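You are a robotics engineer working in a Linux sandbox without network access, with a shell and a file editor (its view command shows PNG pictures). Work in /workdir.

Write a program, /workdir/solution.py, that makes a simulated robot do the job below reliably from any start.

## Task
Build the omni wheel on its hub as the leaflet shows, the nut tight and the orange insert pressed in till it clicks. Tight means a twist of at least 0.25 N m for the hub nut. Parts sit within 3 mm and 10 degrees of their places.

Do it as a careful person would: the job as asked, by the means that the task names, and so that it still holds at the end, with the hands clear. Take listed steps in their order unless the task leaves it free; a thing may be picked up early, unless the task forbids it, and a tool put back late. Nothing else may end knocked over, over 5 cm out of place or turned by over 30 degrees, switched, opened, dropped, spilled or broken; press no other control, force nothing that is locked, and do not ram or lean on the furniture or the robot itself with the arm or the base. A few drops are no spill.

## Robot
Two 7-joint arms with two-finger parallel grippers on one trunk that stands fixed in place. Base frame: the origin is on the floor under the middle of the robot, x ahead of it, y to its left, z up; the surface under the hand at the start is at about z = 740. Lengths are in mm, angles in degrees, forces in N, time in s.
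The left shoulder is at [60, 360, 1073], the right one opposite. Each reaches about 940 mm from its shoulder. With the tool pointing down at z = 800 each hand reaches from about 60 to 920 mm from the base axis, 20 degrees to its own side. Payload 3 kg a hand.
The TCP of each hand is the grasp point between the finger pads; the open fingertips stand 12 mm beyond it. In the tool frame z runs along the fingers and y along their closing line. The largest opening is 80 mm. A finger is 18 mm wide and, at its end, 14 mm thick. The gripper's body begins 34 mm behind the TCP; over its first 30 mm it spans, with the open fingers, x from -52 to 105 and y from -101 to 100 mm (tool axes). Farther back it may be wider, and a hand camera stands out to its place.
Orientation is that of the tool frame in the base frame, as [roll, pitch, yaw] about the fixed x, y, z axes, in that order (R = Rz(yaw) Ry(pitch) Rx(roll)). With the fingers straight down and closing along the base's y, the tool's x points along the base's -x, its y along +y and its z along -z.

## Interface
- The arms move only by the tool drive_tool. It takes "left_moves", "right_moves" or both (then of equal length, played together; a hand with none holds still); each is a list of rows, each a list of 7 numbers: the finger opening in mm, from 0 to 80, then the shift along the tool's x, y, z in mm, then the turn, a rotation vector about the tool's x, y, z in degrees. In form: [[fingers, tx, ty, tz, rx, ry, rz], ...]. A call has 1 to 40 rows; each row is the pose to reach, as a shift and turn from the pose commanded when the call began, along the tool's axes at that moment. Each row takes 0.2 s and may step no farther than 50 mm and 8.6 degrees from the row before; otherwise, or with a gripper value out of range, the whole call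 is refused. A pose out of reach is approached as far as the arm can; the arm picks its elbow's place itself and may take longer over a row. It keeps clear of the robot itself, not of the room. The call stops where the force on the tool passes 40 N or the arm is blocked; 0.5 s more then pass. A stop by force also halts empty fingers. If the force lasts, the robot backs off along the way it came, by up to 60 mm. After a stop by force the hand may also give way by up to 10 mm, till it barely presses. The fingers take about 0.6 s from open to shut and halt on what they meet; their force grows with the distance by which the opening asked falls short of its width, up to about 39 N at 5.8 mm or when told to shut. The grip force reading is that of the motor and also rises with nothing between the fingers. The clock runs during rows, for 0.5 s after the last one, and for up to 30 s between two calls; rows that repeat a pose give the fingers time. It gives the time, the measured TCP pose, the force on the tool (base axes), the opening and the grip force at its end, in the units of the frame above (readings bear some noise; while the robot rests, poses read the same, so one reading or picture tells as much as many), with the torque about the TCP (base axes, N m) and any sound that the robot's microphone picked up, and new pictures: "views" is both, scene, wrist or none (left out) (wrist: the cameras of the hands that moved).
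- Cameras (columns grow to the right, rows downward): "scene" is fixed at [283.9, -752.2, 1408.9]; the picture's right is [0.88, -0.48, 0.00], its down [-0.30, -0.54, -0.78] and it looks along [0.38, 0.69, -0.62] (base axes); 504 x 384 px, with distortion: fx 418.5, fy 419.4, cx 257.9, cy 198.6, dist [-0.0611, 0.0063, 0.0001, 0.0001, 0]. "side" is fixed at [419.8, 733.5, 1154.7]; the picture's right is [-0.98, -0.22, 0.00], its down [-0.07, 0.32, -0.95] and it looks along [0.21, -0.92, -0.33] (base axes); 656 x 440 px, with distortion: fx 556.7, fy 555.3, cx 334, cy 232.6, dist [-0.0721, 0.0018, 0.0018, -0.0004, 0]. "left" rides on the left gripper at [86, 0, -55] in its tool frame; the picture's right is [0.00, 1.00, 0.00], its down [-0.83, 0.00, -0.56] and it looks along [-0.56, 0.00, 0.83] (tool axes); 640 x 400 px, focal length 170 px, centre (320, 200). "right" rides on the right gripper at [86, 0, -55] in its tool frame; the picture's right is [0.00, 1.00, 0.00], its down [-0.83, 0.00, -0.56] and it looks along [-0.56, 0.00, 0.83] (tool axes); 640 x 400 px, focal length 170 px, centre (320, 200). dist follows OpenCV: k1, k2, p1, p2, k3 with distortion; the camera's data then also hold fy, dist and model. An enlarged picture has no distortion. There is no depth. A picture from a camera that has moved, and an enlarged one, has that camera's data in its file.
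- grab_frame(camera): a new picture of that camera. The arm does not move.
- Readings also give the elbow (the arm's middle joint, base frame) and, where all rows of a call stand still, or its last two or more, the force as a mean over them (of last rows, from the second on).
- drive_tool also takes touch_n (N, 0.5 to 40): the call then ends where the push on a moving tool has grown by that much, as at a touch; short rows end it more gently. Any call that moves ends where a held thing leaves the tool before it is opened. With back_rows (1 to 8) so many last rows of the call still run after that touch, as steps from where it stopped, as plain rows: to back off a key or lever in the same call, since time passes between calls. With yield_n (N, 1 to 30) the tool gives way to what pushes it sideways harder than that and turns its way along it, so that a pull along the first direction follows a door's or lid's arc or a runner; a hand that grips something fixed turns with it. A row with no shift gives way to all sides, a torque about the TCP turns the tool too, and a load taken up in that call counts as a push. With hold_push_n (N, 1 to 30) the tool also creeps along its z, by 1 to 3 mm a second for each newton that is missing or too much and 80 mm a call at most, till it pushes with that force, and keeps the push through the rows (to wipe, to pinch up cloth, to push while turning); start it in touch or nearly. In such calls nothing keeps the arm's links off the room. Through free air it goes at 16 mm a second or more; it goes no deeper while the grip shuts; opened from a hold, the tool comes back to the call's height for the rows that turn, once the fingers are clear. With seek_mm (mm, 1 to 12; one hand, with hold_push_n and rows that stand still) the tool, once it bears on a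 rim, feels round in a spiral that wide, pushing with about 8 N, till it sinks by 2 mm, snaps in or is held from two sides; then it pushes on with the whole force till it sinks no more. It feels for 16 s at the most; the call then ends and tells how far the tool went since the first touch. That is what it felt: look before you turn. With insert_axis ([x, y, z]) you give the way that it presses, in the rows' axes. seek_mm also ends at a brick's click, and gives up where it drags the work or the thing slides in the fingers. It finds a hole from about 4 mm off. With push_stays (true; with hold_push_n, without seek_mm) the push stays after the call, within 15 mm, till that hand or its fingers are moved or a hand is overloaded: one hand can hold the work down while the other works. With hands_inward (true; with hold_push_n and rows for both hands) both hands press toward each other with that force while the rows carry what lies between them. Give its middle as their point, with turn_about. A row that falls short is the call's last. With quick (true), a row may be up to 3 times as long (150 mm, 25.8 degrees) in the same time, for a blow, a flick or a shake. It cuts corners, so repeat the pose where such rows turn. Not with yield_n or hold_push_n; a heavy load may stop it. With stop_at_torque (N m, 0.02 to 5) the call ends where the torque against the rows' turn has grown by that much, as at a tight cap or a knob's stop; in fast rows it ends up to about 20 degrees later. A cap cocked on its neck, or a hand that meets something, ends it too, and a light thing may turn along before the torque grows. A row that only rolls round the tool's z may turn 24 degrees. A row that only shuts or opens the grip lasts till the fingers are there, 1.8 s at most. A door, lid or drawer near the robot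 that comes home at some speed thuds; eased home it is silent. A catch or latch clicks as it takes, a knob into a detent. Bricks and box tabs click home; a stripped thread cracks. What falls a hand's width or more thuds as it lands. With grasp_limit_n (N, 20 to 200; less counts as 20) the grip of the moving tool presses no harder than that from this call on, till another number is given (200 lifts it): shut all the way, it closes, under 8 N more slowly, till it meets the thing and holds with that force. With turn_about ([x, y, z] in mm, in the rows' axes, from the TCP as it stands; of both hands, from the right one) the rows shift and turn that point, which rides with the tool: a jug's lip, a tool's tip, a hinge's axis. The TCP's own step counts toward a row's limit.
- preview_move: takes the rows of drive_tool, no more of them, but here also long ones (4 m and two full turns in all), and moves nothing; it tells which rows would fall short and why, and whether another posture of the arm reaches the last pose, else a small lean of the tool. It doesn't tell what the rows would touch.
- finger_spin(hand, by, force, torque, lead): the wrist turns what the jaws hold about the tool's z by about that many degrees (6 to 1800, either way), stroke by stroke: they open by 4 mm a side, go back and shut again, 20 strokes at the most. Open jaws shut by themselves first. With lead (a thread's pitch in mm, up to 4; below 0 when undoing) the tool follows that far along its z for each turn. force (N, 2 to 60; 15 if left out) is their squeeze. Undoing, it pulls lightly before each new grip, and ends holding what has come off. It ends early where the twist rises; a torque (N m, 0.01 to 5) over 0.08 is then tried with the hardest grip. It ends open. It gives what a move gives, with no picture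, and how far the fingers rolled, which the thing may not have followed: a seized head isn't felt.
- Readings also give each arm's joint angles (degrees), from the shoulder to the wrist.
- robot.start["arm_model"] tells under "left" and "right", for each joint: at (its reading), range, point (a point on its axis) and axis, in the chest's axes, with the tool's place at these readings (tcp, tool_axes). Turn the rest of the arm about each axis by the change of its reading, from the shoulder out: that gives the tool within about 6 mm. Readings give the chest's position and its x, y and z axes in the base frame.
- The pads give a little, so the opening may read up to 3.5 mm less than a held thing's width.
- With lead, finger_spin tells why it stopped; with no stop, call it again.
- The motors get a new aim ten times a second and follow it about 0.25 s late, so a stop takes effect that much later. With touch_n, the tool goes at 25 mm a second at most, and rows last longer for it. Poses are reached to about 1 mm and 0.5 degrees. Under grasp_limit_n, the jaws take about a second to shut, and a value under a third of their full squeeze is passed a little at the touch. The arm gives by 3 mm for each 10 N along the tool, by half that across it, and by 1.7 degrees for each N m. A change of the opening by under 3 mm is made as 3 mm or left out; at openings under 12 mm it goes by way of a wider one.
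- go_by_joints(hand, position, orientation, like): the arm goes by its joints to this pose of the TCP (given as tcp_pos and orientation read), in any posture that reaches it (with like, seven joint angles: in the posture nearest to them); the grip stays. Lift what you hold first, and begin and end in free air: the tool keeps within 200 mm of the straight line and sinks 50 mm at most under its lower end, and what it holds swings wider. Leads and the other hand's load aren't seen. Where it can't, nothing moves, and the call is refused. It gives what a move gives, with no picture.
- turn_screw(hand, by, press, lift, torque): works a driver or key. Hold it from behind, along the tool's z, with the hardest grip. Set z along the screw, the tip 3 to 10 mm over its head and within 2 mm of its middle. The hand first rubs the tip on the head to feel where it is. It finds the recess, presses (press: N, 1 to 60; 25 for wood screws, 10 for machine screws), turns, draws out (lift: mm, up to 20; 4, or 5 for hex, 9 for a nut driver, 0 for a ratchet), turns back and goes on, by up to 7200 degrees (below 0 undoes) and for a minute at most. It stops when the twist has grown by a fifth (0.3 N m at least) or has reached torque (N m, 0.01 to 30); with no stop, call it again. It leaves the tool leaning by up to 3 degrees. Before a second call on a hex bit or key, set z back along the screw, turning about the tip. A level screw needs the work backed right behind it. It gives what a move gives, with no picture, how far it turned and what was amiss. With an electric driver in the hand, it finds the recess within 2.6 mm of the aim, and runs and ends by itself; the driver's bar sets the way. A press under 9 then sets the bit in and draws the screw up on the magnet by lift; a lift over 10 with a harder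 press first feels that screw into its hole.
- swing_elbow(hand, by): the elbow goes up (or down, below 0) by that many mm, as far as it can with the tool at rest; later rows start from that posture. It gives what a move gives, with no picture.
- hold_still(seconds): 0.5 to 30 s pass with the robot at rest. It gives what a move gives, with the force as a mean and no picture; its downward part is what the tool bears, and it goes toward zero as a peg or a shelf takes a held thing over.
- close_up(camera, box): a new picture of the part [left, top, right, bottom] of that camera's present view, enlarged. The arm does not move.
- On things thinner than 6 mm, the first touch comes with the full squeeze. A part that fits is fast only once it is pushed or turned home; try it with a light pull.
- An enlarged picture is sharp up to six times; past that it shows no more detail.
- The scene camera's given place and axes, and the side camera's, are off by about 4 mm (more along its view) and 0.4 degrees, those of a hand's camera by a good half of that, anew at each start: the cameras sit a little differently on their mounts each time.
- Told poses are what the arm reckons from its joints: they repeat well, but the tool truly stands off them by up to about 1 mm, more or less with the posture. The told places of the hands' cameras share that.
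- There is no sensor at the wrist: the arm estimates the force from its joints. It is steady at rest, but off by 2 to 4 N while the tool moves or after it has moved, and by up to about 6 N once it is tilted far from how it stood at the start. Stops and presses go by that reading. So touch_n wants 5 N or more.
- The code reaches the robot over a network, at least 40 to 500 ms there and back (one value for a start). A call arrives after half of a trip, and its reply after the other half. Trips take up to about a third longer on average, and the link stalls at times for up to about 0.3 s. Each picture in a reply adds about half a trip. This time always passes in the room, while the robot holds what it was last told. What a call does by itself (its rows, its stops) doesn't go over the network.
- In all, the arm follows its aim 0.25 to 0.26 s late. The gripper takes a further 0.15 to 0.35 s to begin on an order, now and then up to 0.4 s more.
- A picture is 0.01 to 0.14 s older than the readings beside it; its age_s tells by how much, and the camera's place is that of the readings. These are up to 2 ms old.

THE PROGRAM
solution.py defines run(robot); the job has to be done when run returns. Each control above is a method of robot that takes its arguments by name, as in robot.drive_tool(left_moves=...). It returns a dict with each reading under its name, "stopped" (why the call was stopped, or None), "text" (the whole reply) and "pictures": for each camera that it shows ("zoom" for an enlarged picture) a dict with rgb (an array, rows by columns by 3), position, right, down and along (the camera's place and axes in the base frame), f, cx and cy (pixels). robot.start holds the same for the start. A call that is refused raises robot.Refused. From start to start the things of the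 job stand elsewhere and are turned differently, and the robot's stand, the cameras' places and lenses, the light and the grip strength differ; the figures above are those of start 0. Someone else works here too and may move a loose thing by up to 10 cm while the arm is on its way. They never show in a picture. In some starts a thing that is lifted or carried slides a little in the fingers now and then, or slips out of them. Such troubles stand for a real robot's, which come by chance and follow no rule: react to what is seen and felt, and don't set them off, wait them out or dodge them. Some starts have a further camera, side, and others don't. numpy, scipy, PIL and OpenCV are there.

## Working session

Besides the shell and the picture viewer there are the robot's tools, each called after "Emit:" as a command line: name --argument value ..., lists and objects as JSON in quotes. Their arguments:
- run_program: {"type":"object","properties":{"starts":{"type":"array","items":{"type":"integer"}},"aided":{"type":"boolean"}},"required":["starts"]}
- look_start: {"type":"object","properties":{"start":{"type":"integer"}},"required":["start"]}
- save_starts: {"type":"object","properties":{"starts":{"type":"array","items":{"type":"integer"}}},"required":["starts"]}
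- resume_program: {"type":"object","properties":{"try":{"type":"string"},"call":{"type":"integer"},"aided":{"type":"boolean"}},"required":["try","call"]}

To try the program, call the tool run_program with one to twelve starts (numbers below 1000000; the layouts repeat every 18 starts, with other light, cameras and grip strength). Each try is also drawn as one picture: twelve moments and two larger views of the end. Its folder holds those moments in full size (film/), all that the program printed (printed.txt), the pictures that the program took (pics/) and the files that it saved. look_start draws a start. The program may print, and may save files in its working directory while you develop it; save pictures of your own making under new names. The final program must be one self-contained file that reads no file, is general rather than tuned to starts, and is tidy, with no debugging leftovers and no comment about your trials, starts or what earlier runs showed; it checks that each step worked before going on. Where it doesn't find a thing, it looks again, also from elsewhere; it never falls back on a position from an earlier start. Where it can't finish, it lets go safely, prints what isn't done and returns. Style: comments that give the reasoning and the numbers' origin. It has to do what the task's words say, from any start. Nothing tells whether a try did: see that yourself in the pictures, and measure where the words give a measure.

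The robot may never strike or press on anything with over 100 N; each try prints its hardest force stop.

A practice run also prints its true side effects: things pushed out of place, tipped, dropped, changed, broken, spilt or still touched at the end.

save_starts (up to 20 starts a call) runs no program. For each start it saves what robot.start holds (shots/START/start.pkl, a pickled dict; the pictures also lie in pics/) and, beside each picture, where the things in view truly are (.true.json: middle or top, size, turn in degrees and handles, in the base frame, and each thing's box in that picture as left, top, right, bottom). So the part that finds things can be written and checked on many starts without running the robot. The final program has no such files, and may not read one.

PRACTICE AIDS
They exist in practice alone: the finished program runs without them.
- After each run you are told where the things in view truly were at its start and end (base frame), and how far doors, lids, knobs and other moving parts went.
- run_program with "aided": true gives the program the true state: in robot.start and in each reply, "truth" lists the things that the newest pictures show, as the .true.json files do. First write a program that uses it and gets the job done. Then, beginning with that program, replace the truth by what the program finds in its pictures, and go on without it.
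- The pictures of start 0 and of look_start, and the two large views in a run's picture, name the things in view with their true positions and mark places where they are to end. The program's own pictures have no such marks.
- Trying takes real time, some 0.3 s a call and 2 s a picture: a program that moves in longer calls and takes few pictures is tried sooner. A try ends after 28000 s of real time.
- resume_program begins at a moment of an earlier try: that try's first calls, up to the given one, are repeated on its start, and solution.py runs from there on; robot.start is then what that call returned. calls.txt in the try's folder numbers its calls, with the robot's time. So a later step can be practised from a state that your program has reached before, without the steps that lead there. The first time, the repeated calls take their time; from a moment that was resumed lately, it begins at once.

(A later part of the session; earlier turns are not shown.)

```bash
cd /workdir; sed -n 1,340p src/f_job.py
```

```text
# --------------------------------------------------------- looking and moving

class Bench:
    """What is known of the table, and the moves that keep clear of it."""

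    def __init__(self, robot):
        self.robot = robot
        self.arms = [Arm(robot, "left"), Arm(robot, "right")]
        self.parked = set()
        self.ground = np.full(MAP_SIZE, 830.0, np.float32)      # hub high, till it has been seen
        self.wheel = self.table = self.leaflet_foot = None
        self.loose, self.built = [], []
        self.surveys = 0

    def heights(self, without=None):
        return with_parts(self.ground, [part for part in self.built + self.loose if part is not without])

    @property
    def plate(self):
        """The uppermost plate on the hub."""
        return [part for part in self.built if part.shape in (BOTTOM_PLATE, WHITE_PLATE, TOP_PLATE)][-1]

    def has(self, shape):
        return any(part.shape is shape for part in self.built)

    def look(self, arm, point, radius):
        view = arm.look(point, radius)
        view.hub = self.wheel
        return view

    def fly(self, arm, goal):
        """Go up, across and down, no higher than needed: what slips then falls less far."""
        narrow, wide = sorted([round(arm.width), round(arm.opening)])
        skin = hand_skin(narrow, wide, 5.0)
        if arm.load:
            skin = np.vstack([skin, place(arm.grip.held, arm.load.shape.cloud[::25])])
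        heights = self.heights()
        floor = 18 + max(tool[2, 3] - clearance(heights, tool, skin)
                         for tool in [arm.pose] + arm.sweep(arm.pose, goal))
        first, last = (shifted(tool, Z * max(0.0, floor - tool[2, 3])) for tool in (arm.pose, goal))
        # A pose is repeated at each corner, or the lagging arm would cut it.
        way = straight(arm.pose, first) + [first] + arm.sweep(first, last) + [last] + straight(last, goal)
        stopped = arm.drive(way)
        if not stopped and arm.off(goal) > 3:
            stopped = arm.line(goal)
        if stopped or arm.off(goal) > 6:
            raise Trouble(f"the {arm.side} hand did not arrive: {stopped or 'it fell short'}")

    def park(self, arm):
        """Rest aside, but not so near the shoulder that the upper arm has to pass the vertical."""
        rest = [630, arm.sign * 500, 1000]
        if arm not in self.parked:
            self.fly(arm, pointing_down(rest))
            self.parked.add(arm)
            if abs(arm.twist) > 30:
                arm.unwind(rest)

    def make_way(self, arm):
        """Park the other arm.  Park this one, too, if its upper arm has twisted so far that the
        first joint would soon meet its stop."""
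        self.park(self.arms[arm is self.arms[0]])
        if abs(arm.twist) > 65 and not arm.load:
            self.park(arm)

    def travel(self, arm, goal):
        self.make_way(arm)
        self.parked.discard(arm)
        self.fly(arm, goal)

    def table_views(self):
        """Twelve pictures from 285 mm up, at about a pixel to the mm, cropped above the fingers.
        Every other survey stands a little elsewhere, to see behind things."""
        aside = 45 * (self.surveys % 2)
        self.surveys += 1
        views = []
        for arm in sorted(self.arms, key=lambda arm: arm in self.parked):
            for x, y in ((450, 110), (620, 110), (790, 110), (790, 340), (620, 340), (450, 340)):
                self.travel(arm, pointing_down([x - aside / 2, arm.sign * (y + aside), 970]))
                views.append(arm.picture([120, 0, 520, 250]))
            self.park(arm)
        return views

    def wheel_views(self, arm, stands):
        """Pictures of the wheel from 190 mm, for each (yaw, sideways lean, backward lean)."""
        centre = self.wheel[:3, 3] + Z * (self.plate.shape.top if self.built else 0)
        outward = unit((centre - arm.shoulder) * [1, 1, 0])
        views = []
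        for yaw, sideways, backward in stands:
            lean = outward * sideways + np.cross(outward, Z) * backward
            tool = pointing_down(centre, heading(outward) + yaw, lean) @ pose([20, 0, -105])
            while arm.posture(tool)[0] < 20:
                tool = shifted(tool, -10 * outward)
            self.travel(arm, tool)
            views.append(self.look(arm, centre, 85))
        return views

    def find_hub(self, views):
        """Of the two blue stars, the higher one is the bottom plate on its hub."""
        stars = find(views, BOTTOM_PLATE, WORK_LOW, WORK_HIGH, 765, 4)
        frame = max((frame for frame, _ in stars), key=lambda frame: frame[2, 3], default=None)
        if frame is None or frame[2, 3] < 760:      # the top plate lies at about 750, this one at 773
            raise Trouble("the hub was not found")
        return frame

    def calibrate(self, views):
        """Turned and leaned views of the one plate tell how each camera truly sits on its hand."""
        frames = []
        for arm in self.arms[::-1]:
            arm.opening = 80.0
            near = self.wheel_views(arm, ((80, 0, 15), (0, 24, 5), (0, -24, 5), (-80, 0, 15)))
            near += sorted((view for view in views if view.arm is arm),
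                           key=lambda view: apart(view.camera, self.wheel))[:2]
            frame = self.wheel
            for reach in (9.0, 2.0):
                frame, share = fit(near, BOTTOM_PLATE, frame, (6, 6, 6, 1e-3, 1e-3, 3), reach, (3, 3, 3, .4, .4, .4))
            if share < SEEN:
                raise Trouble(f"the {arm.side} camera did not make out the bottom plate")
            frames.append(frame)
        self.wheel = pose((frames[0][:3, 3] + frames[1][:3, 3]) / 2, frames[0][:3, :3])
        self.table = self.wheel[2, 3] - HUB_HEIGHT
        self.built = [Part(HUB, self.wheel), Part(BOTTOM_PLATE, self.wheel)]

    def survey(self):
        """Look over the whole table, and find every part that is not yet in the wheel."""
        views = self.table_views()
        if not self.built:
            for arm in self.arms:
                arm.white = white_gains([view for view in views if view.arm is arm])
            self.wheel = self.find_hub(views)
            self.calibrate(views)
        found = []
        for shape in GRIPS:
            if shape is ROLLER or not self.has(shape):
                resting = self.table - shape.bottom
                frames = find(views, shape, WORK_LOW, WORK_HIGH, resting + 2, 20 if shape is ROLLER else 3)
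                found += [Part(shape, frame) for frame, _ in frames
                          if -4 < frame[2, 3] - resting < 24 and apart(frame, self.wheel) > 35
                          and not any(np.linalg.norm(frame[:3, 3] - part.frame[:3, 3]) < 12 for part in self.built)]
        ground = map_ground(views, self.wheel, found)
        # Red patches on a box are no rollers.  The lists are in the order of their scores.
        found = [part for part in found if ground[cells(part.middle)] < self.table + 30]
        self.loose = []
        for shape in GRIPS:
            self.loose += [part for part in found if part.shape is shape][:self.wanting(shape)]
        if self.leaflet_foot is None:
            self.leaflet_foot = 15 + max([part.middle[0] + part.shape.radius for part in self.loose]
                                         + [self.wheel[0, 3] + 2 * STAR_RADIUS])
        self.ground = with_leaflet(ground, self.leaflet_foot, self.table)

    def wanting(self, shape):
        return (12 if shape is ROLLER else 1) - sum(part.shape is shape for part in self.built)

    def free_spots(self, part):
        """Poses on bare table that both arms reach, well away from the wheel and all else."""
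        bare = (self.heights(part)[::4, ::4] < self.table + 2).astype(np.uint8)
        room = 4 * cv2.distanceTransform(bare, cv2.DIST_L2, 5)
        spots = np.stack(np.meshgrid(*map(np.arange, bare.shape), indexing="ij"), -1) * 4 + MAP_LOW
        score = np.minimum(room, part.shape.radius + 45) - 0.04 * np.linalg.norm(spots - part.middle[:2], axis=-1)
        for arm in self.arms:
            score[np.linalg.norm(spots - arm.shoulder[:2], axis=-1) > 760] = -np.inf
        score[(np.linalg.norm(spots - self.wheel[:2, 3], axis=-1) < 165) | (spots[..., 0] < 440)] = -np.inf
        frames = []
        for _ in range(3):
            best = spots[np.unravel_index(score.argmax(), score.shape)]
            score[np.linalg.norm(spots - best, axis=-1) < 70] = -np.inf
            yaws = (0, 45, 90, 135) if part.shape is ROLLER else (0,)
            frames += [upright([*best, self.table - part.shape.bottom], yaw) for yaw in yaws]
        return frames


# ------------------------------------------------------------------ handling

class Handler(Bench):
    """Taking parts up and putting them down."""

    def __init__(self, robot):
        super().__init__(robot)
        self.unseen = []    # poses where the close look has failed
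        self.moved = []     # poses where parts have been put down

    def choose(self, plans):
        """The cheapest plan that the robot's own preview accepts; a change of arms costs a little."""
        plans = sorted(plans, key=lambda plan: plan.cost + 0.5 * (plan.arm in self.parked))
        refused = []
        for plan in plans:
            arm = plan.arm
            if any(other.arm is arm and angle_between(other.pick, plan.pick) < 6
                   and angle_between(other.put, plan.put) < 6 for other in refused):
                continue
            self.make_way(arm)
            there = arm.sweep(arm.pose, plan.pick)
            if arm.reaches(there + arm.sweep(plan.pick, plan.put, arm.posture(plan.pick)[1])):
                return plan
            refused.append(plan)
            if len(refused) > 12:
                break
        return None

    def in_sight(self, tool, part):
        """Whether the camera sees the part over what stands between."""
        eye = place(tool, CAMERA[:3, 3])
        line = part.middle + (eye - part.middle) * np.linspace(0.1, 1, 60)[:, None]
        return clearance(self.heights(part), np.eye(4), np.vstack([line, line - 9 * Z])) > 0

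    def pick(self, plan):
        arm, part, grip = plan.arm, plan.part, plan.grip
        relative = inverse(part.frame) @ plan.pick
        stands = [shifted(backed(plan.pick, BACK_OFF), Z * rise) for rise in (35, 70, 110)]
        arm.opening = grip.opening
        self.travel(arm, next((tool for tool in stands if self.in_sight(tool, part)), stands[-1]))

        # The part may have been moved since the survey, so it is measured again from near.
        view = self.look(arm, part.middle, part.shape.radius + 14)
        frame, score = refine([view], part.shape, part.frame, lying_leeway(part.shape, 0.7, 4))
        if score > SEEN:
            part.frame = levelled(frame)
        elif not any(apart(part.frame, other) < 3 for other in self.unseen):
            self.unseen.append(part.frame)      # if a new survey finds it here again, that is trusted
            raise Trouble(f"the {part.shape.name} is no longer where it was")
        tool = part.frame @ relative
        near = backed(tool, BACK_OFF)
        stopped = arm.line(shifted(near, Z * 20)) or arm.align(near, 0.8, touch_n=10, step=5)
        stopped = stopped or arm.line(tool, step=2.5, touch_n=7)
        if stopped and arm.off(tool) > 2.5:
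            raise Trouble(f"the hand met something on its way down to the {part.shape.name}")
        arm.set_opening(0)
        if part.shape is ROLLER and grip.final and arm.width > 32:      # too low: they closed on the pins
            arm.set_opening(grip.opening + 1)
            arm.line(backed(arm.pose, 1.7))
            arm.set_opening(0)
        # The pads give, so the opening reads up to 3.5 mm under the part's width.
        if not grip.width - 4.5 < arm.width < grip.opening - 3:
            raise Trouble(f"the fingers closed to {arm.width} mm on the {part.shape.name}")
        held = inverse(arm.pose) @ tool @ grip.held
        held[1, 3] = grip.held[1, 3]    # closing has centred it, and has squared a roller
        if part.shape is ROLLER:
            held[:3, :3] = grip.held[:3, :3]
        self.loose.remove(part)
        arm.load, arm.grip = part, dataclasses.replace(grip, held=held, width=max(grip.width, round(arm.width + 1)))

    def measure_held(self, arm):
        """Where the part truly sits between the fingers; it may have slid."""
        shape, guess = arm.load.shape, arm.pose @ arm.grip.held
        centre = place(guess, Z * (shape.bottom + shape.top) / 2)
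        view = self.look(arm, centre + arm.pose[:3, 0] * shape.radius / 4, 0.65 * shape.radius + 12)
        yaw = 5 if shape.period else 1e-3
        leeway = (1.5, 2, 2, 1e-3, 0.15, 0.15) if shape is ROLLER else (2, 2, 0.5, 1, 1, yaw)
        frame, score = refine([view], shape, guess, leeway, 4.0, known=True)
        if score < 0.85:    # try it slid and swung between the pads, and take that if it fits clearly better
            slides = [arm.pose @ pose([x, 0, z], turn(Y * pitch)) @ arm.grip.held
                      for x, z, pitch in itertools.product((-5, 0, 5), (0, 5), (-12, 0, 12))]
            other = max((refine([view], shape, slid, np.multiply(leeway, 4), known=True) for slid in slides),
                        key=lambda result: result[1])
            if other[1] > score + 0.1:
                frame, score = other
        if score < SEEN:
            raise Trouble(f"the {shape.name} could not be made out in the hand")
        arm.grip.held = inverse(arm.pose) @ frame

    def let_go(self, arm):
        """Open a little, and back out along the fingers, then upward."""
        part = arm.load
        part.frame = arm.pose @ arm.grip.held
        arm.load = None
        arm.set_opening(release_opening(arm.grip))
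        clear = backed(arm.pose, BACK_OFF)
        arm.drive(straight(arm.pose, clear, 4) + straight(clear, shifted(clear, Z * 20)))
        return part

    def set_down(self, arm):
        """Put what the hand holds on a free spot of the table."""
        part, heights = arm.load, self.heights()
        options = [option for spot in self.free_spots(part) for option in
                   stances(arm, heights, part.shape, spot, arm.grip, release_opening(arm.grip))]
        if not options:
            raise Trouble(f"there is no place to put the {part.shape.name} down")
        tool = min(options, key=lambda option: option[0] + abs(arm.posture(option[1])[1] - arm.roll) / 250)[1]
        self.travel(arm, shifted(tool, Z * 18))
        arm.lower(19.5, 6)
        self.loose.append(self.let_go(arm))
        part.frame = upright([*part.frame[:2, 3], self.table - part.shape.bottom], heading(part.frame[:3, 0]))
        self.moved.append(part.frame)

    def was_moved(self, part):
        return any(apart(part.frame, other) < 10 for other in self.moved)

    def on_thread(self, part):
        return (part.shape is NUT and apart(part.frame, self.wheel) < 3 and tilt_of(part.frame) < 3
                and part.frame[2, 3] < self.wheel[2, 3] + THREAD_TOP - 2)

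    def move_aside(self, part):
        """Take a part to where it can be gripped in any way.  Tell whether that was possible."""
        if self.was_moved(part) or self.on_thread(part):
            return False
        plan = self.choose(list_plans(self.arms, self.heights(part), part, self.free_spots(part)[::3], False))
        if plan:
            self.pick(plan)
            self.set_down(plan.arm)
        return plan is not None

    def make_room(self, part):
        """Move the part aside, or else a neighbour that may be in the way.  Tell whether one was moved."""
        if self.move_aside(part):
            return True
        if grip_cost(self.arms, with_parts(self.ground, self.built), part, False) == math.inf:
            return False
        neighbours = sorted((other for other in self.loose if other is not part
                             and apart(other.frame, part.frame) < other.shape.radius + 80),
                            key=lambda other: apart(other.frame, part.frame) - other.shape.radius)
        return any(self.move_aside(other) for other in neighbours)

    def plan_for(self, shape, goals):
        """A plan that takes a loose part of this shape to one of the goals.  Parts near the wheel
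        go first, to make room.  With no direct way, the part or its neighbours are moved first."""
        while True:
            parts = sorted((part for part in self.loose if part.shape is shape),
                           key=lambda part: apart(part.frame, self.wheel))
            if not parts:
                raise Trouble(f"no loose {shape.name} is in sight")
            plans = []
            for rank, part in enumerate(parts):
                for plan in list_plans(self.arms, self.heights(part), part, goals, True):
                    plan.cost += 0.7 * rank
                    plans.append(plan)
                if plans and min(plan.cost for plan in plans) < 1.5 + 0.7 * rank:
                    break
            plan = self.choose(plans)
            if (not plan or plan.cost > 8) and any(self.make_room(part) for part in ([plan.part] if plan else parts)):
                continue
            if not plan:
                raise Trouble(f"no grip takes a {shape.name} to the wheel")
            return plan

    def clear_around(self):
        """Move parts away while it is still easy, if the growing wheel would make them hard to grip."""
        lower = [Part(ROLLER, seat) for seat in seats(Part(BOTTOM_PLATE, self.wheel))]
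        rest = [Part(shape, self.wheel @ pose(Z * level)) for shape, level in LEVEL.items()]
        both = lower + rest[:1] + [Part(ROLLER, seat) for seat in seats(rest[0])]
```

```bash
cd /workdir; sed -n 340,650p src/f_job.py; cat w/z_dev.py; cat w/ed.py; cat w/t_low.py
```

```text
        both = lower + rest[:1] + [Part(ROLLER, seat) for seat in seats(rest[0])]
        before = {ROLLER: lower if self.wanting(ROLLER) > 6 else both, WHITE_PLATE: lower,
                  TOP_PLATE: both, NUT: both + rest[1:2], INSERT: both + rest[1:3]}
        now = with_parts(self.ground, self.built)
        for part in sorted(self.loose, key=lambda part: -part.frame[0, 3]):
            if 70 < apart(part.frame, self.wheel) < 190:
                later = grip_cost(self.arms, with_parts(now, before[part.shape]), part, True)
                while later > 5 and later > grip_cost(self.arms, now, part, False) + 1:
                    if not self.make_room(part) or self.was_moved(part):
                        break


# ------------------------------------------------------------------ assembly

def seats(plate):
    """The poses of the six rollers in the bottom plate or in the white one."""
    top, first = (0, 0) if plate.shape is BOTTOM_PLATE else (22, 30)
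    return [plate.frame @ upright(Z * (top - SEAT_DEPTH), first + yaw) @ upright(X * SEAT_RADIUS, 90)
            for yaw in SIXTHS]


def ring(radius, count):
    """Nudges (x, y, yaw) all round."""
    return [(x, y, 0) for x, y, _ in radius * around(np.arange(count) * 360 / count)]


class Builder(Handler):
    """The steps of the leaflet, and how to go on after a mishap."""

    def __init__(self, robot):
        super().__init__(robot)
        self.felt_tight = self.clicked = False

    def empty_seats(self):
        return [seat for seat in seats(self.plate)
                if not any(np.linalg.norm(part.frame[:3, 3] - seat[:3, 3]) < 8 for part in self.built)]

    def plate_view(self, arm):
        return self.look(arm, place(self.plate.frame, Z * min(self.plate.shape.top, 22)), 68)

    def measure_plate(self, views):
        """The uppermost plate as an arm sees it from where it stands."""
        plate = self.plate
        frame, score = max((refine(views, plate.shape, plate.frame @ upright([0, 0, 0], by), (2, 2, 1, 0.1, 0.1, 3), 3.0)
                            for by in (0, 4, -4)), key=lambda result: result[1])
        if score < SEEN:
            raise Trouble(f"the {plate.shape.name} on the hub could not be made out")
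        # The wheel doesn't shift, but the hub may turn some degrees in its foot, and a plate on the hub.
        plate.frame = upright(plate.frame[:3, 3], heading(frame[:3, 0]))
        return Part(plate.shape, frame)

    def tool_for(self, arm, goal, planned):
        """The tool pose that puts the part, as it is now held, at the goal.  Of the turns that
        leave the part looking the same, the one nearest to the planned pose is taken."""
        shape, tool = arm.load.shape, goal @ inverse(arm.grip.held)
        options = [goal @ turned @ inverse(goal) @ tool for turned in likenesses(shape, True)[1]]
        if shape is ROLLER or shape is NUT:     # round things may be turned freely about their axis
            axis = goal[:3, 0] if shape is ROLLER else goal[:3, 2]
            rest = [axis * (axis @ turn_vector(planned[:3, :3] @ option[:3, :3].T)) for option in options]
            options = [turned_about(option, goal[:3, 3], by) for option, by in zip(options, rest)]
        return min(options, key=lambda option: angle_between(option, planned))

    def is_filled(self, views, seat):
        """A pin that rests on the plate beside its notch would lift the roller's middle by 2.2 mm,
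        shift it by over 1 mm, and tilt it by 7 degrees."""
        frame, score = refine(views, ROLLER, seat, (1, 1, 0.3, 1e-3, 0.7, 3), 4.0)
        return (score > SEEN and np.linalg.norm(frame[:3, 3] - seat[:3, 3]) < 2.2
                and abs(frame[:3, 0] @ seat[:3, 0]) > math.cos(math.radians(4.5)))

    def seat_roller(self):
        plan = self.plan_for(ROLLER, [shifted(seat, Z * 3.5) for seat in self.empty_seats()])
        arm = plan.arm
        self.pick(plan)
        self.travel(arm, shifted(plan.put, Z * 22))
        # The barrel has 0.65 mm of play at each end, about what sight and arm achieve; where it
        # lands on the plate, it is tried a little to either side.
        for attempt, (along, across) in enumerate(((0, 0), (0, 0), (0.6, 0), (-0.6, 0), (0, 0.8), (0, -0.8),
                                                   (1.2, 0), (-1.2, 0))):
            if attempt < 2:
                self.measure_held(arm)
                seat = min(seats(self.measure_plate([self.plate_view(arm)])), key=lambda seat: apart(seat, plan.goal))
            tool = self.tool_for(arm, seat @ pose([along, across, 0]), plan.put)
            # The fingertips stop just over the plate, and the roller falls the last millimetre.
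            tips = place(tool, np.array(list(itertools.product((-9, 9), (-29, 29), (12,)))))[:, 2].min()
            tool = shifted(tool, Z * max(0.5, seat[2, 3] + SEAT_DEPTH + 0.6 - tips))
            entry = seat[2, 3] + SEAT_DEPTH + ROLLER.END + 1.5 - (tool @ arm.grip.held)[2, 3]
            arm.align(shifted(tool, Z * entry), 0.22)
            arm.lower(arm.pose[2, 3] - tool[2, 3], 5)
            if (arm.pose @ arm.grip.held)[2, 3] < seat[2, 3] + SEAT_DEPTH + 0.8:
                break
            arm.line(shifted(tool, Z * (22 if attempt == 0 else entry + 1)), step=5)
        else:
            raise Trouble("a roller did not go into its seat")
        part = self.let_go(arm)
        if not self.is_filled([self.look(arm, seat[:3, 3], 32)], seat):
            self.loose.append(part)
            raise Trouble("a roller does not lie right in its seat")
        self.built.append(Part(ROLLER, shifted(plan.goal, -Z * 3.5)))

    def plan_to_hub(self, shape):
        return self.plan_for(shape, [pose(self.wheel[:3, 3] + Z * LEVEL[shape], self.plate.frame[:3, :3])])

    def fetch(self, plan):
        """Measure the wheel from the posture that will place the part, fetch the part, and hold it
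        over the hub.  Gives the part's goal."""
        arm, shape = plan.arm, plan.part.shape
        goal = self.measure_goal(arm, shape, plan.put)
        self.pick(plan)
        self.travel(arm, shifted(plan.put, Z * (THREAD_TOP - LEVEL[shape] + 10)))
        self.measure_held(arm)
        tool = self.tool_for(arm, goal, plan.put)
        if clearance(self.heights(), tool, hand_skin(arm.grip.width, release_opening(arm.grip), 0.0)) < -1.5:
            raise Trouble(f"the {shape.name} has slid too far in the fingers")
        return goal

    def measure_goal(self, arm, shape, tool):
        """A plate's, the nut's or the insert's place, as seen from over the tool pose that will put it there."""
        arm.opening = 80.0
        self.travel(arm, shifted(tool, Z * (THREAD_TOP - LEVEL[shape] + 25)))
        view = self.plate_view(arm)
        seen = self.measure_plate([view])
        goal = upright(place(seen.frame, Z * (LEVEL[shape] - LEVEL.get(seen.shape, 0))), heading(seen.frame[:3, 0]))
        if shape in (NUT, INSERT):      # these go by the hub's own top, not by a plate that has play on it
            view = arm.look(place(self.wheel, Z * THREAD_TOP), 22)
            hub, score = refine([view], HUB, goal @ pose(-Z * LEVEL[shape]), (1, 1, 0.2, 1e-3, 1e-3, 1e-3), 1.5)
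            if score > SEEN:
                goal[:2, 3] = hub[:2, 3]
        elif not all(self.is_filled([view], seat) for seat in seats(seen)):
            raise Trouble(f"a roller is missing under the {shape.name}")
        return goal

    def confirm(self, arm, shape, goal, within):
        """Enter the part as built if it is seen in its place."""
        view = self.look(arm, place(goal, Z * shape.top / 2), shape.radius + 8)
        frame, score = refine([view], shape, goal, (0.7, 0.7, 3, 2, 2, 4 if shape.period else 1e-3), 4.0, known=True)
        if score < SEEN or abs(frame[2, 3] - goal[2, 3]) > within or tilt_of(frame) > 3:
            raise Trouble(f"the {shape.name} does not sit in its place")
        self.built.append(Part(shape, upright(self.wheel[:3, 3] + Z * LEVEL[shape], heading(frame[:3, 0]))))

    def work_down(self, plan, goal, enough, nudges):
        """Lower the held part over the hub till it is within enough mm of its goal.  Where it
        catches, lift it a little and try again, shifted and turned by each nudge in turn."""
        arm, shape = plan.arm, plan.part.shape
        short = THREAD_TOP - LEVEL[shape]
        for x, y, yaw in nudges:
            tool = self.tool_for(arm, goal @ upright([x, y, 0], yaw), plan.put)
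            arm.align(shifted(tool, Z * (short + 2)), 0.25)
            arm.lower(arm.pose[2, 3] - tool[2, 3] + 1, 6)
            self.measure_held(arm)      # the touch may have moved it between the pads
            short = (arm.pose @ arm.grip.held)[2, 3] - goal[2, 3]
            if short < enough:
                return
            arm.line(shifted(arm.pose, Z * 2))
        raise Trouble(f"the {shape.name} caught on the hub")

    def mount_plate(self, shape):
        plan = self.plan_to_hub(shape)
        arm, goal = plan.arm, self.fetch(plan)
        # It has 0.4 mm of play on the hexagon, and its gaps must pass all six rollers' ends.
        self.work_down(plan, goal, 2.0, ring(0, 2) + [(0, 0, yaw) for yaw in (0.6, -0.6, 1.2, -1.2)] + ring(0.6, 6))
        self.let_go(arm)
        arm.line(shifted(arm.pose, Z * 25))
        self.confirm(arm, shape, goal, 2.0)

    def mount_nut(self):
        plan = self.plan_to_hub(NUT)
        arm = plan.arm
        if self.on_thread(plan.part):
            self.pick(plan)
            goal = pose([*plan.part.frame[:2, 3], plan.goal[2, 3]])
        else:
            goal = self.fetch(plan)
            # From 9 mm over its place, the nut slips some 5 mm down before the thread takes it.
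            self.work_down(plan, goal, 6.5, ring(0, 2) + ring(1, 6))
        # Grip anew, with the tool on the hub's axis and the fingertips 4 mm over the nut's underside.
        height = (arm.pose @ arm.grip.held)[2, 3] + 4 + 12
        arm.load = None
        arm.set_opening(58)
        arm.align(pointing_down([*goal[:2, 3], height], yaw_and_lean(arm.pose)[0]), 0.5)
        # It takes about three turns.  The stop is set a fifth over the twist asked for, since a weak grip
        # slips on the nut from about 0.35 N m on.  A last stroke adds what the pads can carry.
        self.felt_tight = any(arm.spin(by, squeeze, torque) for by, squeeze, torque in
                              ((1440, 20, 1.2 * TIGHT), (360, 20, 1.2 * TIGHT), (45, 20, 1.08 * TIGHT)))
        arm.spin(25, 60, 1.8 * TIGHT)
        arm.line(shifted(arm.pose, Z * 45))
        self.confirm(arm, NUT, goal, 1.5)

    def mount_insert(self):
        plan = self.plan_to_hub(INSERT)
        arm, goal = plan.arm, self.fetch(plan)
        # The bore has a sharp rim, and takes the shank from 0.5 mm off.  Let go on the rim, 6.5 mm up,
        # the insert would topple; from half way in, it slides on to its catch.
        self.work_down(plan, goal, 3.5, ring(0, 3) + ring(0.5, 6) + ring(1, 8))
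        self.clicked = self.clicked or arm.heard_click
        self.let_go(arm)
        # Between the pads it would slide and swing under the 20 N that it takes, so the shut fingertips press it.
        top = pointing_down(place(goal, Z * (INSERT.top + 12)), yaw_and_lean(arm.pose)[0])
        arm.set_opening(0)
        for force in (25, 30, 30):
            if not self.clicked:
                arm.align(shifted(top, Z * 6), 0.5)
                arm.lower(8, 5)
                arm.press(force)
                self.clicked = arm.heard_click
        arm.line(shifted(top, Z * 20), step=5)
        arm.opening = 60.0
        arm.line(shifted(top, Z * 30))
        if not self.clicked:
            raise Trouble("the insert did not click")
        self.confirm(arm, INSERT, goal, 2.0)

    def wanted(self):
        """What is next on the leaflet, if anything."""
        if not self.has(TOP_PLATE) and self.empty_seats():
            return ROLLER
        return next((shape for shape in LEVEL if not self.has(shape)), None)

    def build(self):
        while shape := self.wanted():
            if shape is ROLLER:
                self.seat_roller()
            elif shape is NUT:
                self.mount_nut()
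            elif shape is INSERT:
                self.mount_insert()
            else:
                self.clear_around()
                self.mount_plate(shape)

    def free_hands(self):
        """Put down what is still held, and rise clear of whatever may have fallen on the wheel."""
        for arm in self.arms:
            if arm.load and arm.width < arm.grip.width / 2:
                arm.load = None
            if arm.load:
                self.set_down(arm)
            elif arm.pose[2, 3] < 890:
                if arm.opening == 0 and arm.width > 1:
                    arm.set_opening(min(arm.width + 7, 80))
                arm.line(backed(arm.pose, BACK_OFF), step=5)
                arm.line(shifted(arm.pose, Z * max(0.0, 890 - arm.pose[2, 3])))

    def inspect_rollers(self, views):
        """See which seats are filled.  Gives any other rollers on the wheel."""
        seen = self.measure_plate(views)
        level = seats(seen)[0][2, 3]
        self.built = [part for part in self.built if part.shape is not ROLLER or part.frame[2, 3] < level - 8]
        self.built += [Part(ROLLER, seat) for seat, there in zip(seats(self.plate), seats(seen))
                       if self.is_filled(views, there)]
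        centre = self.wheel[:2, 3]
        return [Part(ROLLER, frame) for frame, _ in find(views, ROLLER, centre - 66, centre + 66, level + 5, 9)
                if frame[2, 3] > level - 10
                and not any(np.linalg.norm(frame[:3, 3] - part.frame[:3, 3]) < 10 for part in self.built)]

    def inspect_wheel(self):
        """After a mishap, see what is on the hub.  Gives the parts that lie there out of place."""
        views = self.wheel_views(min(self.arms, key=lambda arm: arm in self.parked), ((70, 0, 10), (-70, 0, 10)))
        shape, centre = self.wanted(), self.wheel[:2, 3]
        if shape is not ROLLER:
            level = self.wheel[2, 3] + LEVEL[shape]
            heights = np.arange(level - 4, self.wheel[2, 3] + THREAD_TOP + 5, 12)
            found = [result for z in heights for result in find(views, shape, centre - 50, centre + 50, z, 1)
                     if result[0][2, 3] > level - (4 if shape.radius > 50 else 14)]
            if found:
                frame = max(found, key=lambda result: result[1])[0]
                home = apart(frame, self.wheel) < 3 and frame[2, 3] < level + 1.5 and tilt_of(frame) < 3
                if not home or shape is NUT or shape is INSERT and not self.clicked:
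                    return [Part(shape, frame)]
                self.built.append(Part(shape, upright([*centre, level], heading(frame[:3, 0]))))
        return [] if self.has(TOP_PLATE) else self.inspect_rollers(views)

    def take_stock(self):
        self.free_hands()
        strays = self.inspect_wheel() if self.built and self.wanted() else []
        self.survey()
        self.loose = strays + [part for part in self.loose
                               if all(np.linalg.norm(part.middle - stray.middle) > 12 for stray in strays)]
        for part in strays:
            if part.shape is not ROLLER:    # it hides the wheel, so it is fetched anew from the table
                self.move_aside(part)
        self.clear_around()

    def undone(self):
        missing = [f"{self.wanting(shape)} x {shape.name}" for shape in GRIPS if self.wanting(shape)]
        if missing:
            return "not in the wheel: " + ", ".join(missing)
        return None if self.felt_tight else f"the fingers slipped on the nut before its twist reached {TIGHT} N m"


def run(robot):
    builder = Builder(robot)
    setbacks = collections.Counter()    # by how many parts were in place
    while max(setbacks.values(), default=0) < PATIENCE:
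        try:
            builder.take_stock()
            builder.build()
            break
        except (Trouble, robot.Refused) as trouble:
            print("Looking again, since", trouble)
            setbacks[len(builder.built)] += 1
    try:
        builder.free_hands()
        for arm in builder.arms:
            builder.park(arm)
    except (Trouble, robot.Refused) as trouble:
        print("The hands could not be taken away, since", trouble)
    print(f"Not done: {builder.undone()}." if builder.undone() else "The wheel is built.")


# ======== DEV LOGGING ========
np.set_printoptions(precision=2, suppress=True, linewidth=170)
_LOG = open("log.txt", "w")
_T = [0.0, 0]
_JL = open("joints.txt", "w")
PATIENCE = 4
def log(*a):
    print(f"[{_T[1]:4d} {_T[0]:6.1f}]", *a, file=_LOG, flush=True)
def P(f):
    return f"{f[:3,3]} h{heading(f[:3,0]):.1f} t{tilt_of(f):.1f}"
def D(a, b):
    d = inverse(b) @ a
    return f"{d[:3,3]}{turn_vector(d[:3,:3])}"
class _Spy:
    def __init__(s, r): s._r = r
    def __getattr__(s, n):
        f = getattr(s._r, n)
        if n in ("start", "Refused"): return f
        def g(**k):
            _T[1] += 1
            r = f(**k)
            _T[0] = r.get("time", _T[0])
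            if r.get("stopped") or r.get("heard"): log("   !", n, str(r.get("stopped")).replace("the force on the tool changed by as much as was asked; the commanded pose now lies on the row's line, as far along as the tool got", "touch"), r.get("heard"), r.get("left_ft_force"), r.get("right_ft_force"))
            if n == "preview_move" and "every row is in reach" not in r["text"]: log("   preview:", r["text"][:160])
            if "time" in r: print(_T[1], n, r["time"], *[(r[a + "_tcp_pos"], r[a + "_orientation"], r[a + "_joint angles"], r[a + "_gripper_width"], r[a + "_grip_force"], r[a + "_ft_force"]) for a in ("left", "right") if a + "_moves" in k or k.get("hand") == a], file=_JL, flush=True)
            if n == "finger_spin": log("   spin", r.get("fingers rolled"), r.get("strokes"))
            return r
        return g
def _wrap(cls, name, after=None, before=None):
    f = getattr(cls, name)
    def g(s, *a, **k):
        if before: before(s, *a, **k)
        r = f(s, *a, **k)
        if after: after(s, r, *a, **k)
        return r
    setattr(cls, name, g)
_refine = refine
_QUIET = [False]
def refine(views, shape, frame, leeway, reach=6.0, known=False):
    r = _refine(views, shape, frame, leeway, reach, known)
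    if not _QUIET[0]: _keep(views, shape, frame, leeway, reach, r)
    if not _QUIET[0]: log(f"   fit {shape.name} {r[1]:.2f} {P(r[0])} d{D(r[0], frame)}")
    return r
_find = find
def find(*a):
    _QUIET[0] = True
    r = _find(*a)
    _QUIET[0] = False
    log("   find", a[1].name, [(f[:3, 3].round().astype(int).tolist(), round(float(s), 2)) for f, s in r])
    return r
_wrap(Handler, "pick", before=lambda s, p: log(f"PICK {p.part.shape.name} {p.arm.side} c{p.cost:.1f} w{p.grip.width} o{p.grip.opening} {P(p.part.frame)} -> {p.goal[:3,3]} lean {yaw_and_lean(p.pick)[1][:2]} {yaw_and_lean(p.put)[1][:2]} yaw {yaw_and_lean(p.pick)[0]:.0f} {yaw_and_lean(p.put)[0]:.0f}"),
      after=lambda s, r, p: log(f"   got w{p.arm.width} held {p.arm.grip.held[:3,3]}"))
_wrap(Handler, "measure_held", after=lambda s, r, arm: log(f"   held {arm.grip.held[:3,3]} {turn_vector(arm.grip.held[:3,:3] @ DOWN)}"))
_wrap(Arm, "lower", after=lambda s, r, by, force: log(f"   lowered by {by:.1f} f{force}: {s.pose[:3,3]}"), before=lambda s, by, force: log(f"   from {s.pose[:3,3]}"))
_wrap(Arm, "align", after=lambda s, r, goal, within, **k: log(f"   aligned {D(s.pose, goal)}"))
_wrap(Bench, "calibrate", after=lambda s, r, v: log("wheel", P(s.wheel), [D(a.mount, np.eye(4)) for a in s.arms]))
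_wrap(Bench, "survey", after=lambda s, r: log("survey", len(s.loose), "leaflet", s.leaflet_foot))
_wrap(Handler, "set_down", after=lambda s, r, arm: log("set down", P(s.loose[-1].frame)))
_Trouble_init = Trouble.__init__
def _ti(s, *a):
    log("TROUBLE", *a)
    _Trouble_init(s, *a)
Trouble.__init__ = _ti
_run = run
def run(robot):
    try:
        _run(_Spy(robot))
    finally:
        print("calls", _T[1], "time", _T[0])
import pickle as _pickle
_KEPT = open("fits.pkl", "wb")
_seen_views = {}
def _keep(views, shape, frame, leeway, reach, r):
    vs = []
    for v in views:
        key = id(v)
        new = key not in _seen_views or _seen_views[key] is not v
        _seen_views.clear() if len(_seen_views) > 8 else None
        _seen_views[key] = v
        vs.append(dict(key=key, jpg=cv2.imencode(".png", v.rgb)[1] if new else None, focal=v.focal, centre=v.centre, told=v.told, tool=v.tool, width=v.width, hub=v.hub, mount=v.arm.mount, white=v.arm.white, side=v.arm.side))
    _pickle.dump(dict(call=_T[1], shape=shape.name, guess=frame, leeway=leeway, reach=reach, result=r, views=vs), _KEPT); _KEPT.flush()
def sub(p, a, b, new):
    p='/workdir/src/'+p; s=open(p).read(); assert s.count(a)==1,(a,s.count(a)); i=s.index(a); j=s.index(b,i+1) if b else len(s); open(p,'w').write(s[:i]+new+s[j:])
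def rep(p, a, new):
    p='/workdir/src/'+p; s=open(p).read(); assert s.count(a)==1,(a,s.count(a)); open(p,'w').write(s.replace(a,new))
import sys,re,glob
for r in sys.argv[1:]:
    cur=None;out=[]
    for l in open(f'/workdir/runs/{r}/log.txt'):
        m=re.search(r'PICK (\w+)',l)
        if m: cur=[m.group(1)]; out.append(cur)
        m=re.search(r'lowered by .* f(\d+): \[(.*)\]',l)
        if m: cur.append(round(float(m.group(2).split()[2]),1))
        if 'TROUBLE' in l: out.append(['T:'+l.split('TROUBLE')[1].strip()[:40]])
        if 'set down' in l: cur.append('down')
    print(r, ' '.join((str(len(o)-1) if o[0]=='roller' and 'down' not in o else '['+' '.join(map(str,o))+']') for o in out))
```

```bash
cd /workdir; cat w/t_held.py; cat w/fits.py; cat w/x_ins5.py; ls w
```

```text
from fits import *
import glob,os
from multiprocessing import Pool
def one(r):
    run=os.path.basename(r); F=load(run); seen=set(); out=[]
    for d in F:
        lw=tuple(d['leeway'])
        if lw[:3] in((1.5,2,2),(2,2,0.5)) and d['call'] not in seen:
            seen.add(d['call']); V=ready(d); S=d['S']; tool=V[0].tool; held=inverse(tool)@d['guess']
            f,s=refine(V,S,d['guess'],lw,4.0,True)
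            o=f"{d['shape'][0]}{s:.2f}"
            if s<0.85:
                slides = [pose([x, 0, z], turn(Y * pitch)) for x, z, pitch in itertools.product((-5, 0, 5), (0, 5), (-12, 0, 12))]
                g,t=max([refine(V,S,tool@sl@held,np.multiply(lw,4),6.0,True) for sl in slides],key=lambda r:r[1])
                dd=inverse(f)@g
                o+=f"({d['call']} >{t:.2f} d{np.linalg.norm(dd[:3,3]):.1f} a{np.linalg.norm(turn_vector(dd[:3,:3])[(S is ROLLER):2+(S is ROLLER)]):.0f})"
            out.append(o)
    return run+' '+' '.join(out)
with Pool(4) as p:
    for l in p.map(one,sorted(glob.glob('/workdir/runs/024*'))): print(l)
from dev import *
def load(run):
    out=[];ims={}
    with open(f'/workdir/runs/{run}/fits.pkl','rb') as f:
        while True:
            try: d=pickle.load(f)
            except EOFError: break
            V=[]
            for v in d['views']:
                if v['jpg'] is not None: ims[v['key']]=v['jpg']
                a=FA(v['side']); a.mount=v['mount']; a.white=v['white']
                w=View.__new__(View); w.arm=a; w.png=ims[v['key']]
                for k in('focal','centre','told','tool','width','hub'): setattr(w,k,v[k])
                V.append(w)
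            d['V']=V; d['S']={s.name:s for s in [*GRIPS,BOTTOM_PLATE,HUB]}[d['shape']]; out.append(d)
    return out
def ready(d):
    for w in d['V']:
        if not hasattr(w,'rgb'): w.rgb=cv2.imdecode(w.png,1)
    return d['V']
def pic(d,k=0,frame=None):
    im=draw(ready(d)[k],[(d['S'],d['result'][0] if frame is None else frame)]); cv2.putText(im,f"{d['call']} {d['shape']} {d['result'][1]:.2f}",(5,20),0,.6,(255,255,0),2); return im
if __name__=='__main__':
    ims=[]
    for a in sys.argv[1:]:
        if '_start' in a: F=load(a); continue
        c,_,k=a.partition(':'); ds=[d for d in F if d['call']==int(c)]; ims.append(pic(ds[int(k or -1)]))
    sheet(ims,min(3,len(ims)))

def run(robot):
    robot = _Spy(robot)
    b = Builder(robot)
    b.survey()
    b.mount_insert()
    print(b.clicked)
R0.pkl
R9.pkl
a.png
a1.png
a2.png
a3.png
a4.png
a5.png
a6.png
b.png
dev.py
ed.py
exp_survey.py
fits.py
ins.sh
m.png
m1.png
m2.png
m_right.png
m_scene.png
mos.py
o1
o1.txt
o2
o2.txt
p1.py
p2.py
r0.json
sol.py
src_024
t_box.py
t_cal.py
t_cal2.py
t_cal3.py
t_cal4.py
t_fill.py
t_gl.py
t_gl2.py
t_hand.py
t_held.py
t_j.py
t_leaf.py
t_low.py
t_map.py
t_ni.py
t_ni2.py
t_plan.py
t_pr.py
t_search.py
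t_seat.py
t_why.py
t_why2.py
truth.py
x0.json
x_few.py
x_ins.py
x_ins2.py
x_ins3.py
x_ins4.py
x_ins5.py
x_nut.py
x_reach.py
z_dev.py
```

```bash
cd /workdir; for s in 6 8 11 14 15; do echo == $s; grep -v "fit insert" runs/029_start$s/log.txt | sed -n '/PICK insert/,$p' | cut -c1-170 | head -40; done
```

```text
== 6
[  49  101.2] PICK insert left c0.1 w25 o37 [478.46 186.93 739.61] h-7.1 t0.0 -> [689.25   9.   815.35] lean [ 0. -0.] [-0.  0.] yaw 53 30
[  53  107.6]    aligned [ 0.05 -0.72  0.01][-0.2  -0.3  -0.14]
[  55  111.2]    got w23.7 held [-0.66  0.   21.49]
[  57  114.8]    held [-0.39  1.   21.35] [-0.01 -0.38 -4.19]
[  61  118.2]    aligned [0.28 0.03 0.05][0.08 0.12 0.27]
[  61  118.2]    from [687.8   7.8 844.8]
[  62  120.0]    ! drive_tool stopped in row 6 (left hand): touch None [-0.7, -0.6, 0.5] [-0.1, 0.5, 0.2]
[  62  120.0]    lowered by 9.5 f6: [688.3   7.7 842.8]
[  63  120.0]    held [-0.51  0.45 21.51] [ 0.29 -0.28  0.65]
[  72  127.2]    aligned [-0.16 -0.91 -0.71][-0.31  0.03  0.02]
[  72  127.2]    from [688.4   7.5 845.5]
[  73  129.0]    ! drive_tool stopped in row 6 (left hand): touch None [-0.5, 0.2, -0.4] [-0.1, 0.9, -0.3]
[  73  129.0]    lowered by 10.0 f6: [688.3   7.5 842.7]
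[  74  129.0]    held [-0.9   0.83 21.41] [ 0.02 -0.38  0.6 ]
[  83  136.1]    aligned [-0.09  0.43 -0.19][-0.08 -0.28 -0.03]
[  83  136.1]    from [687.5   8.2 844.9]
[  84  138.0]    lowered by 9.5 f6: [688.2   8.  837.4]
[  85  138.0]    held [-0.59  0.58 21.52] [ 0.2  -0.19  2.44]
[  91  145.8]    aligned [-0.17  0.02 -0.01][ 0.   0.2 -0. ]
[  91  145.8]    from [688.    9.  851.3]
[  92  147.8]    ! drive_tool stopped in row 6 (left hand): touch None [0.9, 0.9, 0.4] [-0.5, -0.1, -0.8]
[  92  147.8]    lowered by 8.0 f5: [688.3   8.8 847.4]
[  93  150.7]    ! drive_tool None snap [-8.1, 6.0, 24.4] [0.3, -0.3, -0.4]
== 8
[  49  113.7] PICK insert left c0.2 w25 o37 [ 503.86 -233.84  741.28] h4.0 t0.0 -> [690.1  -90.73 815.77] lean [ 0. -0.] [-0.  0.] yaw 19 45
[  53  122.0]    aligned [-0.66 -0.27  0.34][ 0.1 -0.2 -0.1]
[  55  126.0]    got w23.7 held [-0.61  0.   21.75]
[  57  129.6]    held [-0.04 -1.39 21.38] [ 0.56 -0.61 12.49]
[  59  132.1]    aligned [0.02 0.02 1.  ][-0.18  0.15  0.34]
[  59  132.1]    from [689.1 -90.7 844.5]
[  60  134.4]    ! drive_tool stopped in row 7 (left hand): touch None [-0.3, 0.4, 0.0] [0.7, -1.5, 0.3]
[  60  134.4]    lowered by 8.5 f6: [689.1 -90.6 838.3]
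[  61  134.4]    held [-0.57 -1.83 21.58] [ 0.52 -0.86 15.13]
[  65  141.6]    aligned [-0.27 -0.29 -0.4 ][-0.  -0.2 -0. ]
[  65  141.6]    from [690.2 -91.7 852.3]
[  66  143.4]    ! drive_tool stopped in row 5 (left hand): touch None [0.6, 0.0, -0.1] [0.9, -1.2, 0.0]
[  66  143.4]    lowered by 8.0 f5: [690.2 -92.  847.7]
[  67  146.6]    ! drive_tool None snap [-7.7, 6.4, 23.3] [0.6, -1.0, -0.1]
== 11
[  49  111.5] PICK insert right c0.1 w25 o37 [712.88 -92.25 739.47] h-20.0 t0.0 -> [690.06  10.85 815.51] lean [ 0. -0.] [ 0. -0.] yaw 100 90
[  53  118.4]    aligned [-0.74 -0.27 -0.32][ 0.2   0.4  -0.13]
[  56  123.5]    got w23.9 held [-0.41  0.   21.62]
[  58  126.5]    held [-0.39  0.16 20.47] [ 0.22 -0.31 -0.24]
[  63  131.5]    aligned [-0.12  0.13 -0.58][ 0.12 -0.01  0.05]
[  63  131.5]    from [689.9  10.3 845.4]
[  64  134.1]    ! drive_tool stopped in row 8 (right hand): touch None [-0.2, 0.9, -0.7] [-0.5, -1.0, 2.3]
[  64  134.1]    lowered by 10.1 f6: [690.   10.4 837.9]
[  65  134.1]    held [-0.24  0.55 20.9 ] [ 0.13 -0.58 -1.17]
[  69  140.8]    aligned [ 0.15 -0.31 -0.95][ 0.   0.3 -0. ]
[  69  140.8]    from [690.1  10.3 853.1]
[  70  142.9]    ! drive_tool stopped in row 6 (right hand): touch None [-0.4, 0.4, -0.4] [0.1, -0.1, 3.0]
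[  70  142.9]    lowered by 8.0 f5: [690.3  10.7 848. ]
[  71  146.0]    ! drive_tool None snap [-0.4, 0.6, -1.1] [-7.5, -4.9, 26.3]
== 14
[  48  100.6] PICK insert left c0.3 w25 o37 [802.1  134.58 740.69] h27.6 t0.0 -> [690.38 110.37 815.67] lean [-0.29 -6.99] [-0. -7.] yaw 178 180
[  52  106.9]    aligned [-0.08 -0.63  0.04][0.2  0.1  0.01]
[  54  110.5]    got w23.2 held [-1.57 -0.   23.01]
[  56  113.3]    held [-1.18 -0.6  22.46] [-1.58 -6.62 38.32]
[  63  121.3]    aligned [ 0.24  0.   -0.33][ 0.2   0.46 -0.27]
[  63  121.3]    from [690.8 109.7 847.6]
[  64  123.1]    ! drive_tool stopped in row 6 (left hand): touch None [-0.1, -0.4, 0.0] [-1.1, -0.9, 0.2]
[  64  123.1]    lowered by 9.9 f6: [691.2 109.8 845. ]
[  65  123.1]    held [-1.68  0.01 22.2 ] [-1.5  -7.48 30.82]
[  72  131.0]    aligned [ 0.36 -0.28 -0.57][-0.06  0.08  0.02]
[  72  131.0]    from [691.  110.7 847.6]
[  73  132.6]    ! drive_tool stopped in row 5 (left hand): touch None [-0.8, 0.2, 0.1] [-1.3, -0.5, 0.1]
[  73  132.6]    lowered by 10.1 f6: [691.1 110.8 845.8]
[  74  132.6]    held [-1.53 -0.52 22.66] [-1.62 -7.34 35.21]
[  78  137.9]    aligned [ 0.19 -0.25 -0.58][-0.04  0.23  0.12]
[  78  137.9]    from [690.7 110.1 848.4]
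[  79  139.7]    ! drive_tool stopped in row 6 (left hand): touch None [-0.2, 0.0, 0.3] [-0.8, -0.8, 0.8]
[  79  139.7]    lowered by 10.4 f6: [690.8 109.9 844.6]
[  80  139.7]    held [-1.65 -0.14 22.17] [-1.59 -7.62 30.43]
[  83  144.0]    aligned [-0.28 -0.01  0.06][-0.14  0.12  0.03]
[  83  144.0]    from [690.8 110.5 846.5]
[  84  145.6]    ! drive_tool stopped in row 5 (left hand): touch None [-1.5, -0.1, -0.9] [-0.7, -0.9, 0.8]
[  84  145.6]    lowered by 9.0 f6: [691.  110.5 845.5]
[  85  145.6]    held [-1.6  -0.49 22.29] [-1.8  -7.2  30.58]
[  90  151.7]    aligned [-0.31 -0.03 -0.03][-0.11 -0.03 -0.15]
[  90  151.7]    from [690.4 110.3 847.5]
[  91  153.9]    ! drive_tool stopped in row 8 (left hand): touch None [-0.6, -0.2, 1.6] [-0.8, -0.9, 0.9]
[  91  153.9]    lowered by 9.9 f6: [690.8 109.8 840. ]
[  92  153.9]    held [-8.21 -0.38 25.1 ] [ -4.32 -12.54  32.25]
[  97  162.8]    aligned [-0.46  0.11 -0.1 ][ 0.2   0.3  -0.21]
[  97  162.8]    from [691.5 110.1 852.7]
[  98  164.8]    ! drive_tool stopped in row 6 (left hand): touch None [-0.3, -0.3, 0.9] [-2.2, -0.3, 2.1]
[  98  164.8]    lowered by 8.0 f5: [691.4 109.7 848.2]
[  99  167.8]    ! drive_tool None snap [-8.7, 4.6, 24.3] [-2.3, 0.4, 2.3]
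== 15
[  48  102.5] PICK insert left c0.1 w25 o37 [521.87  49.86 741.16] h-17.2 t0.0 -> [690.84 109.01 815.39] lean [ 0. -0.] [-0. -0.] yaw 43 30
[  50  106.5] TROUBLE the insert is no longer where it was
```

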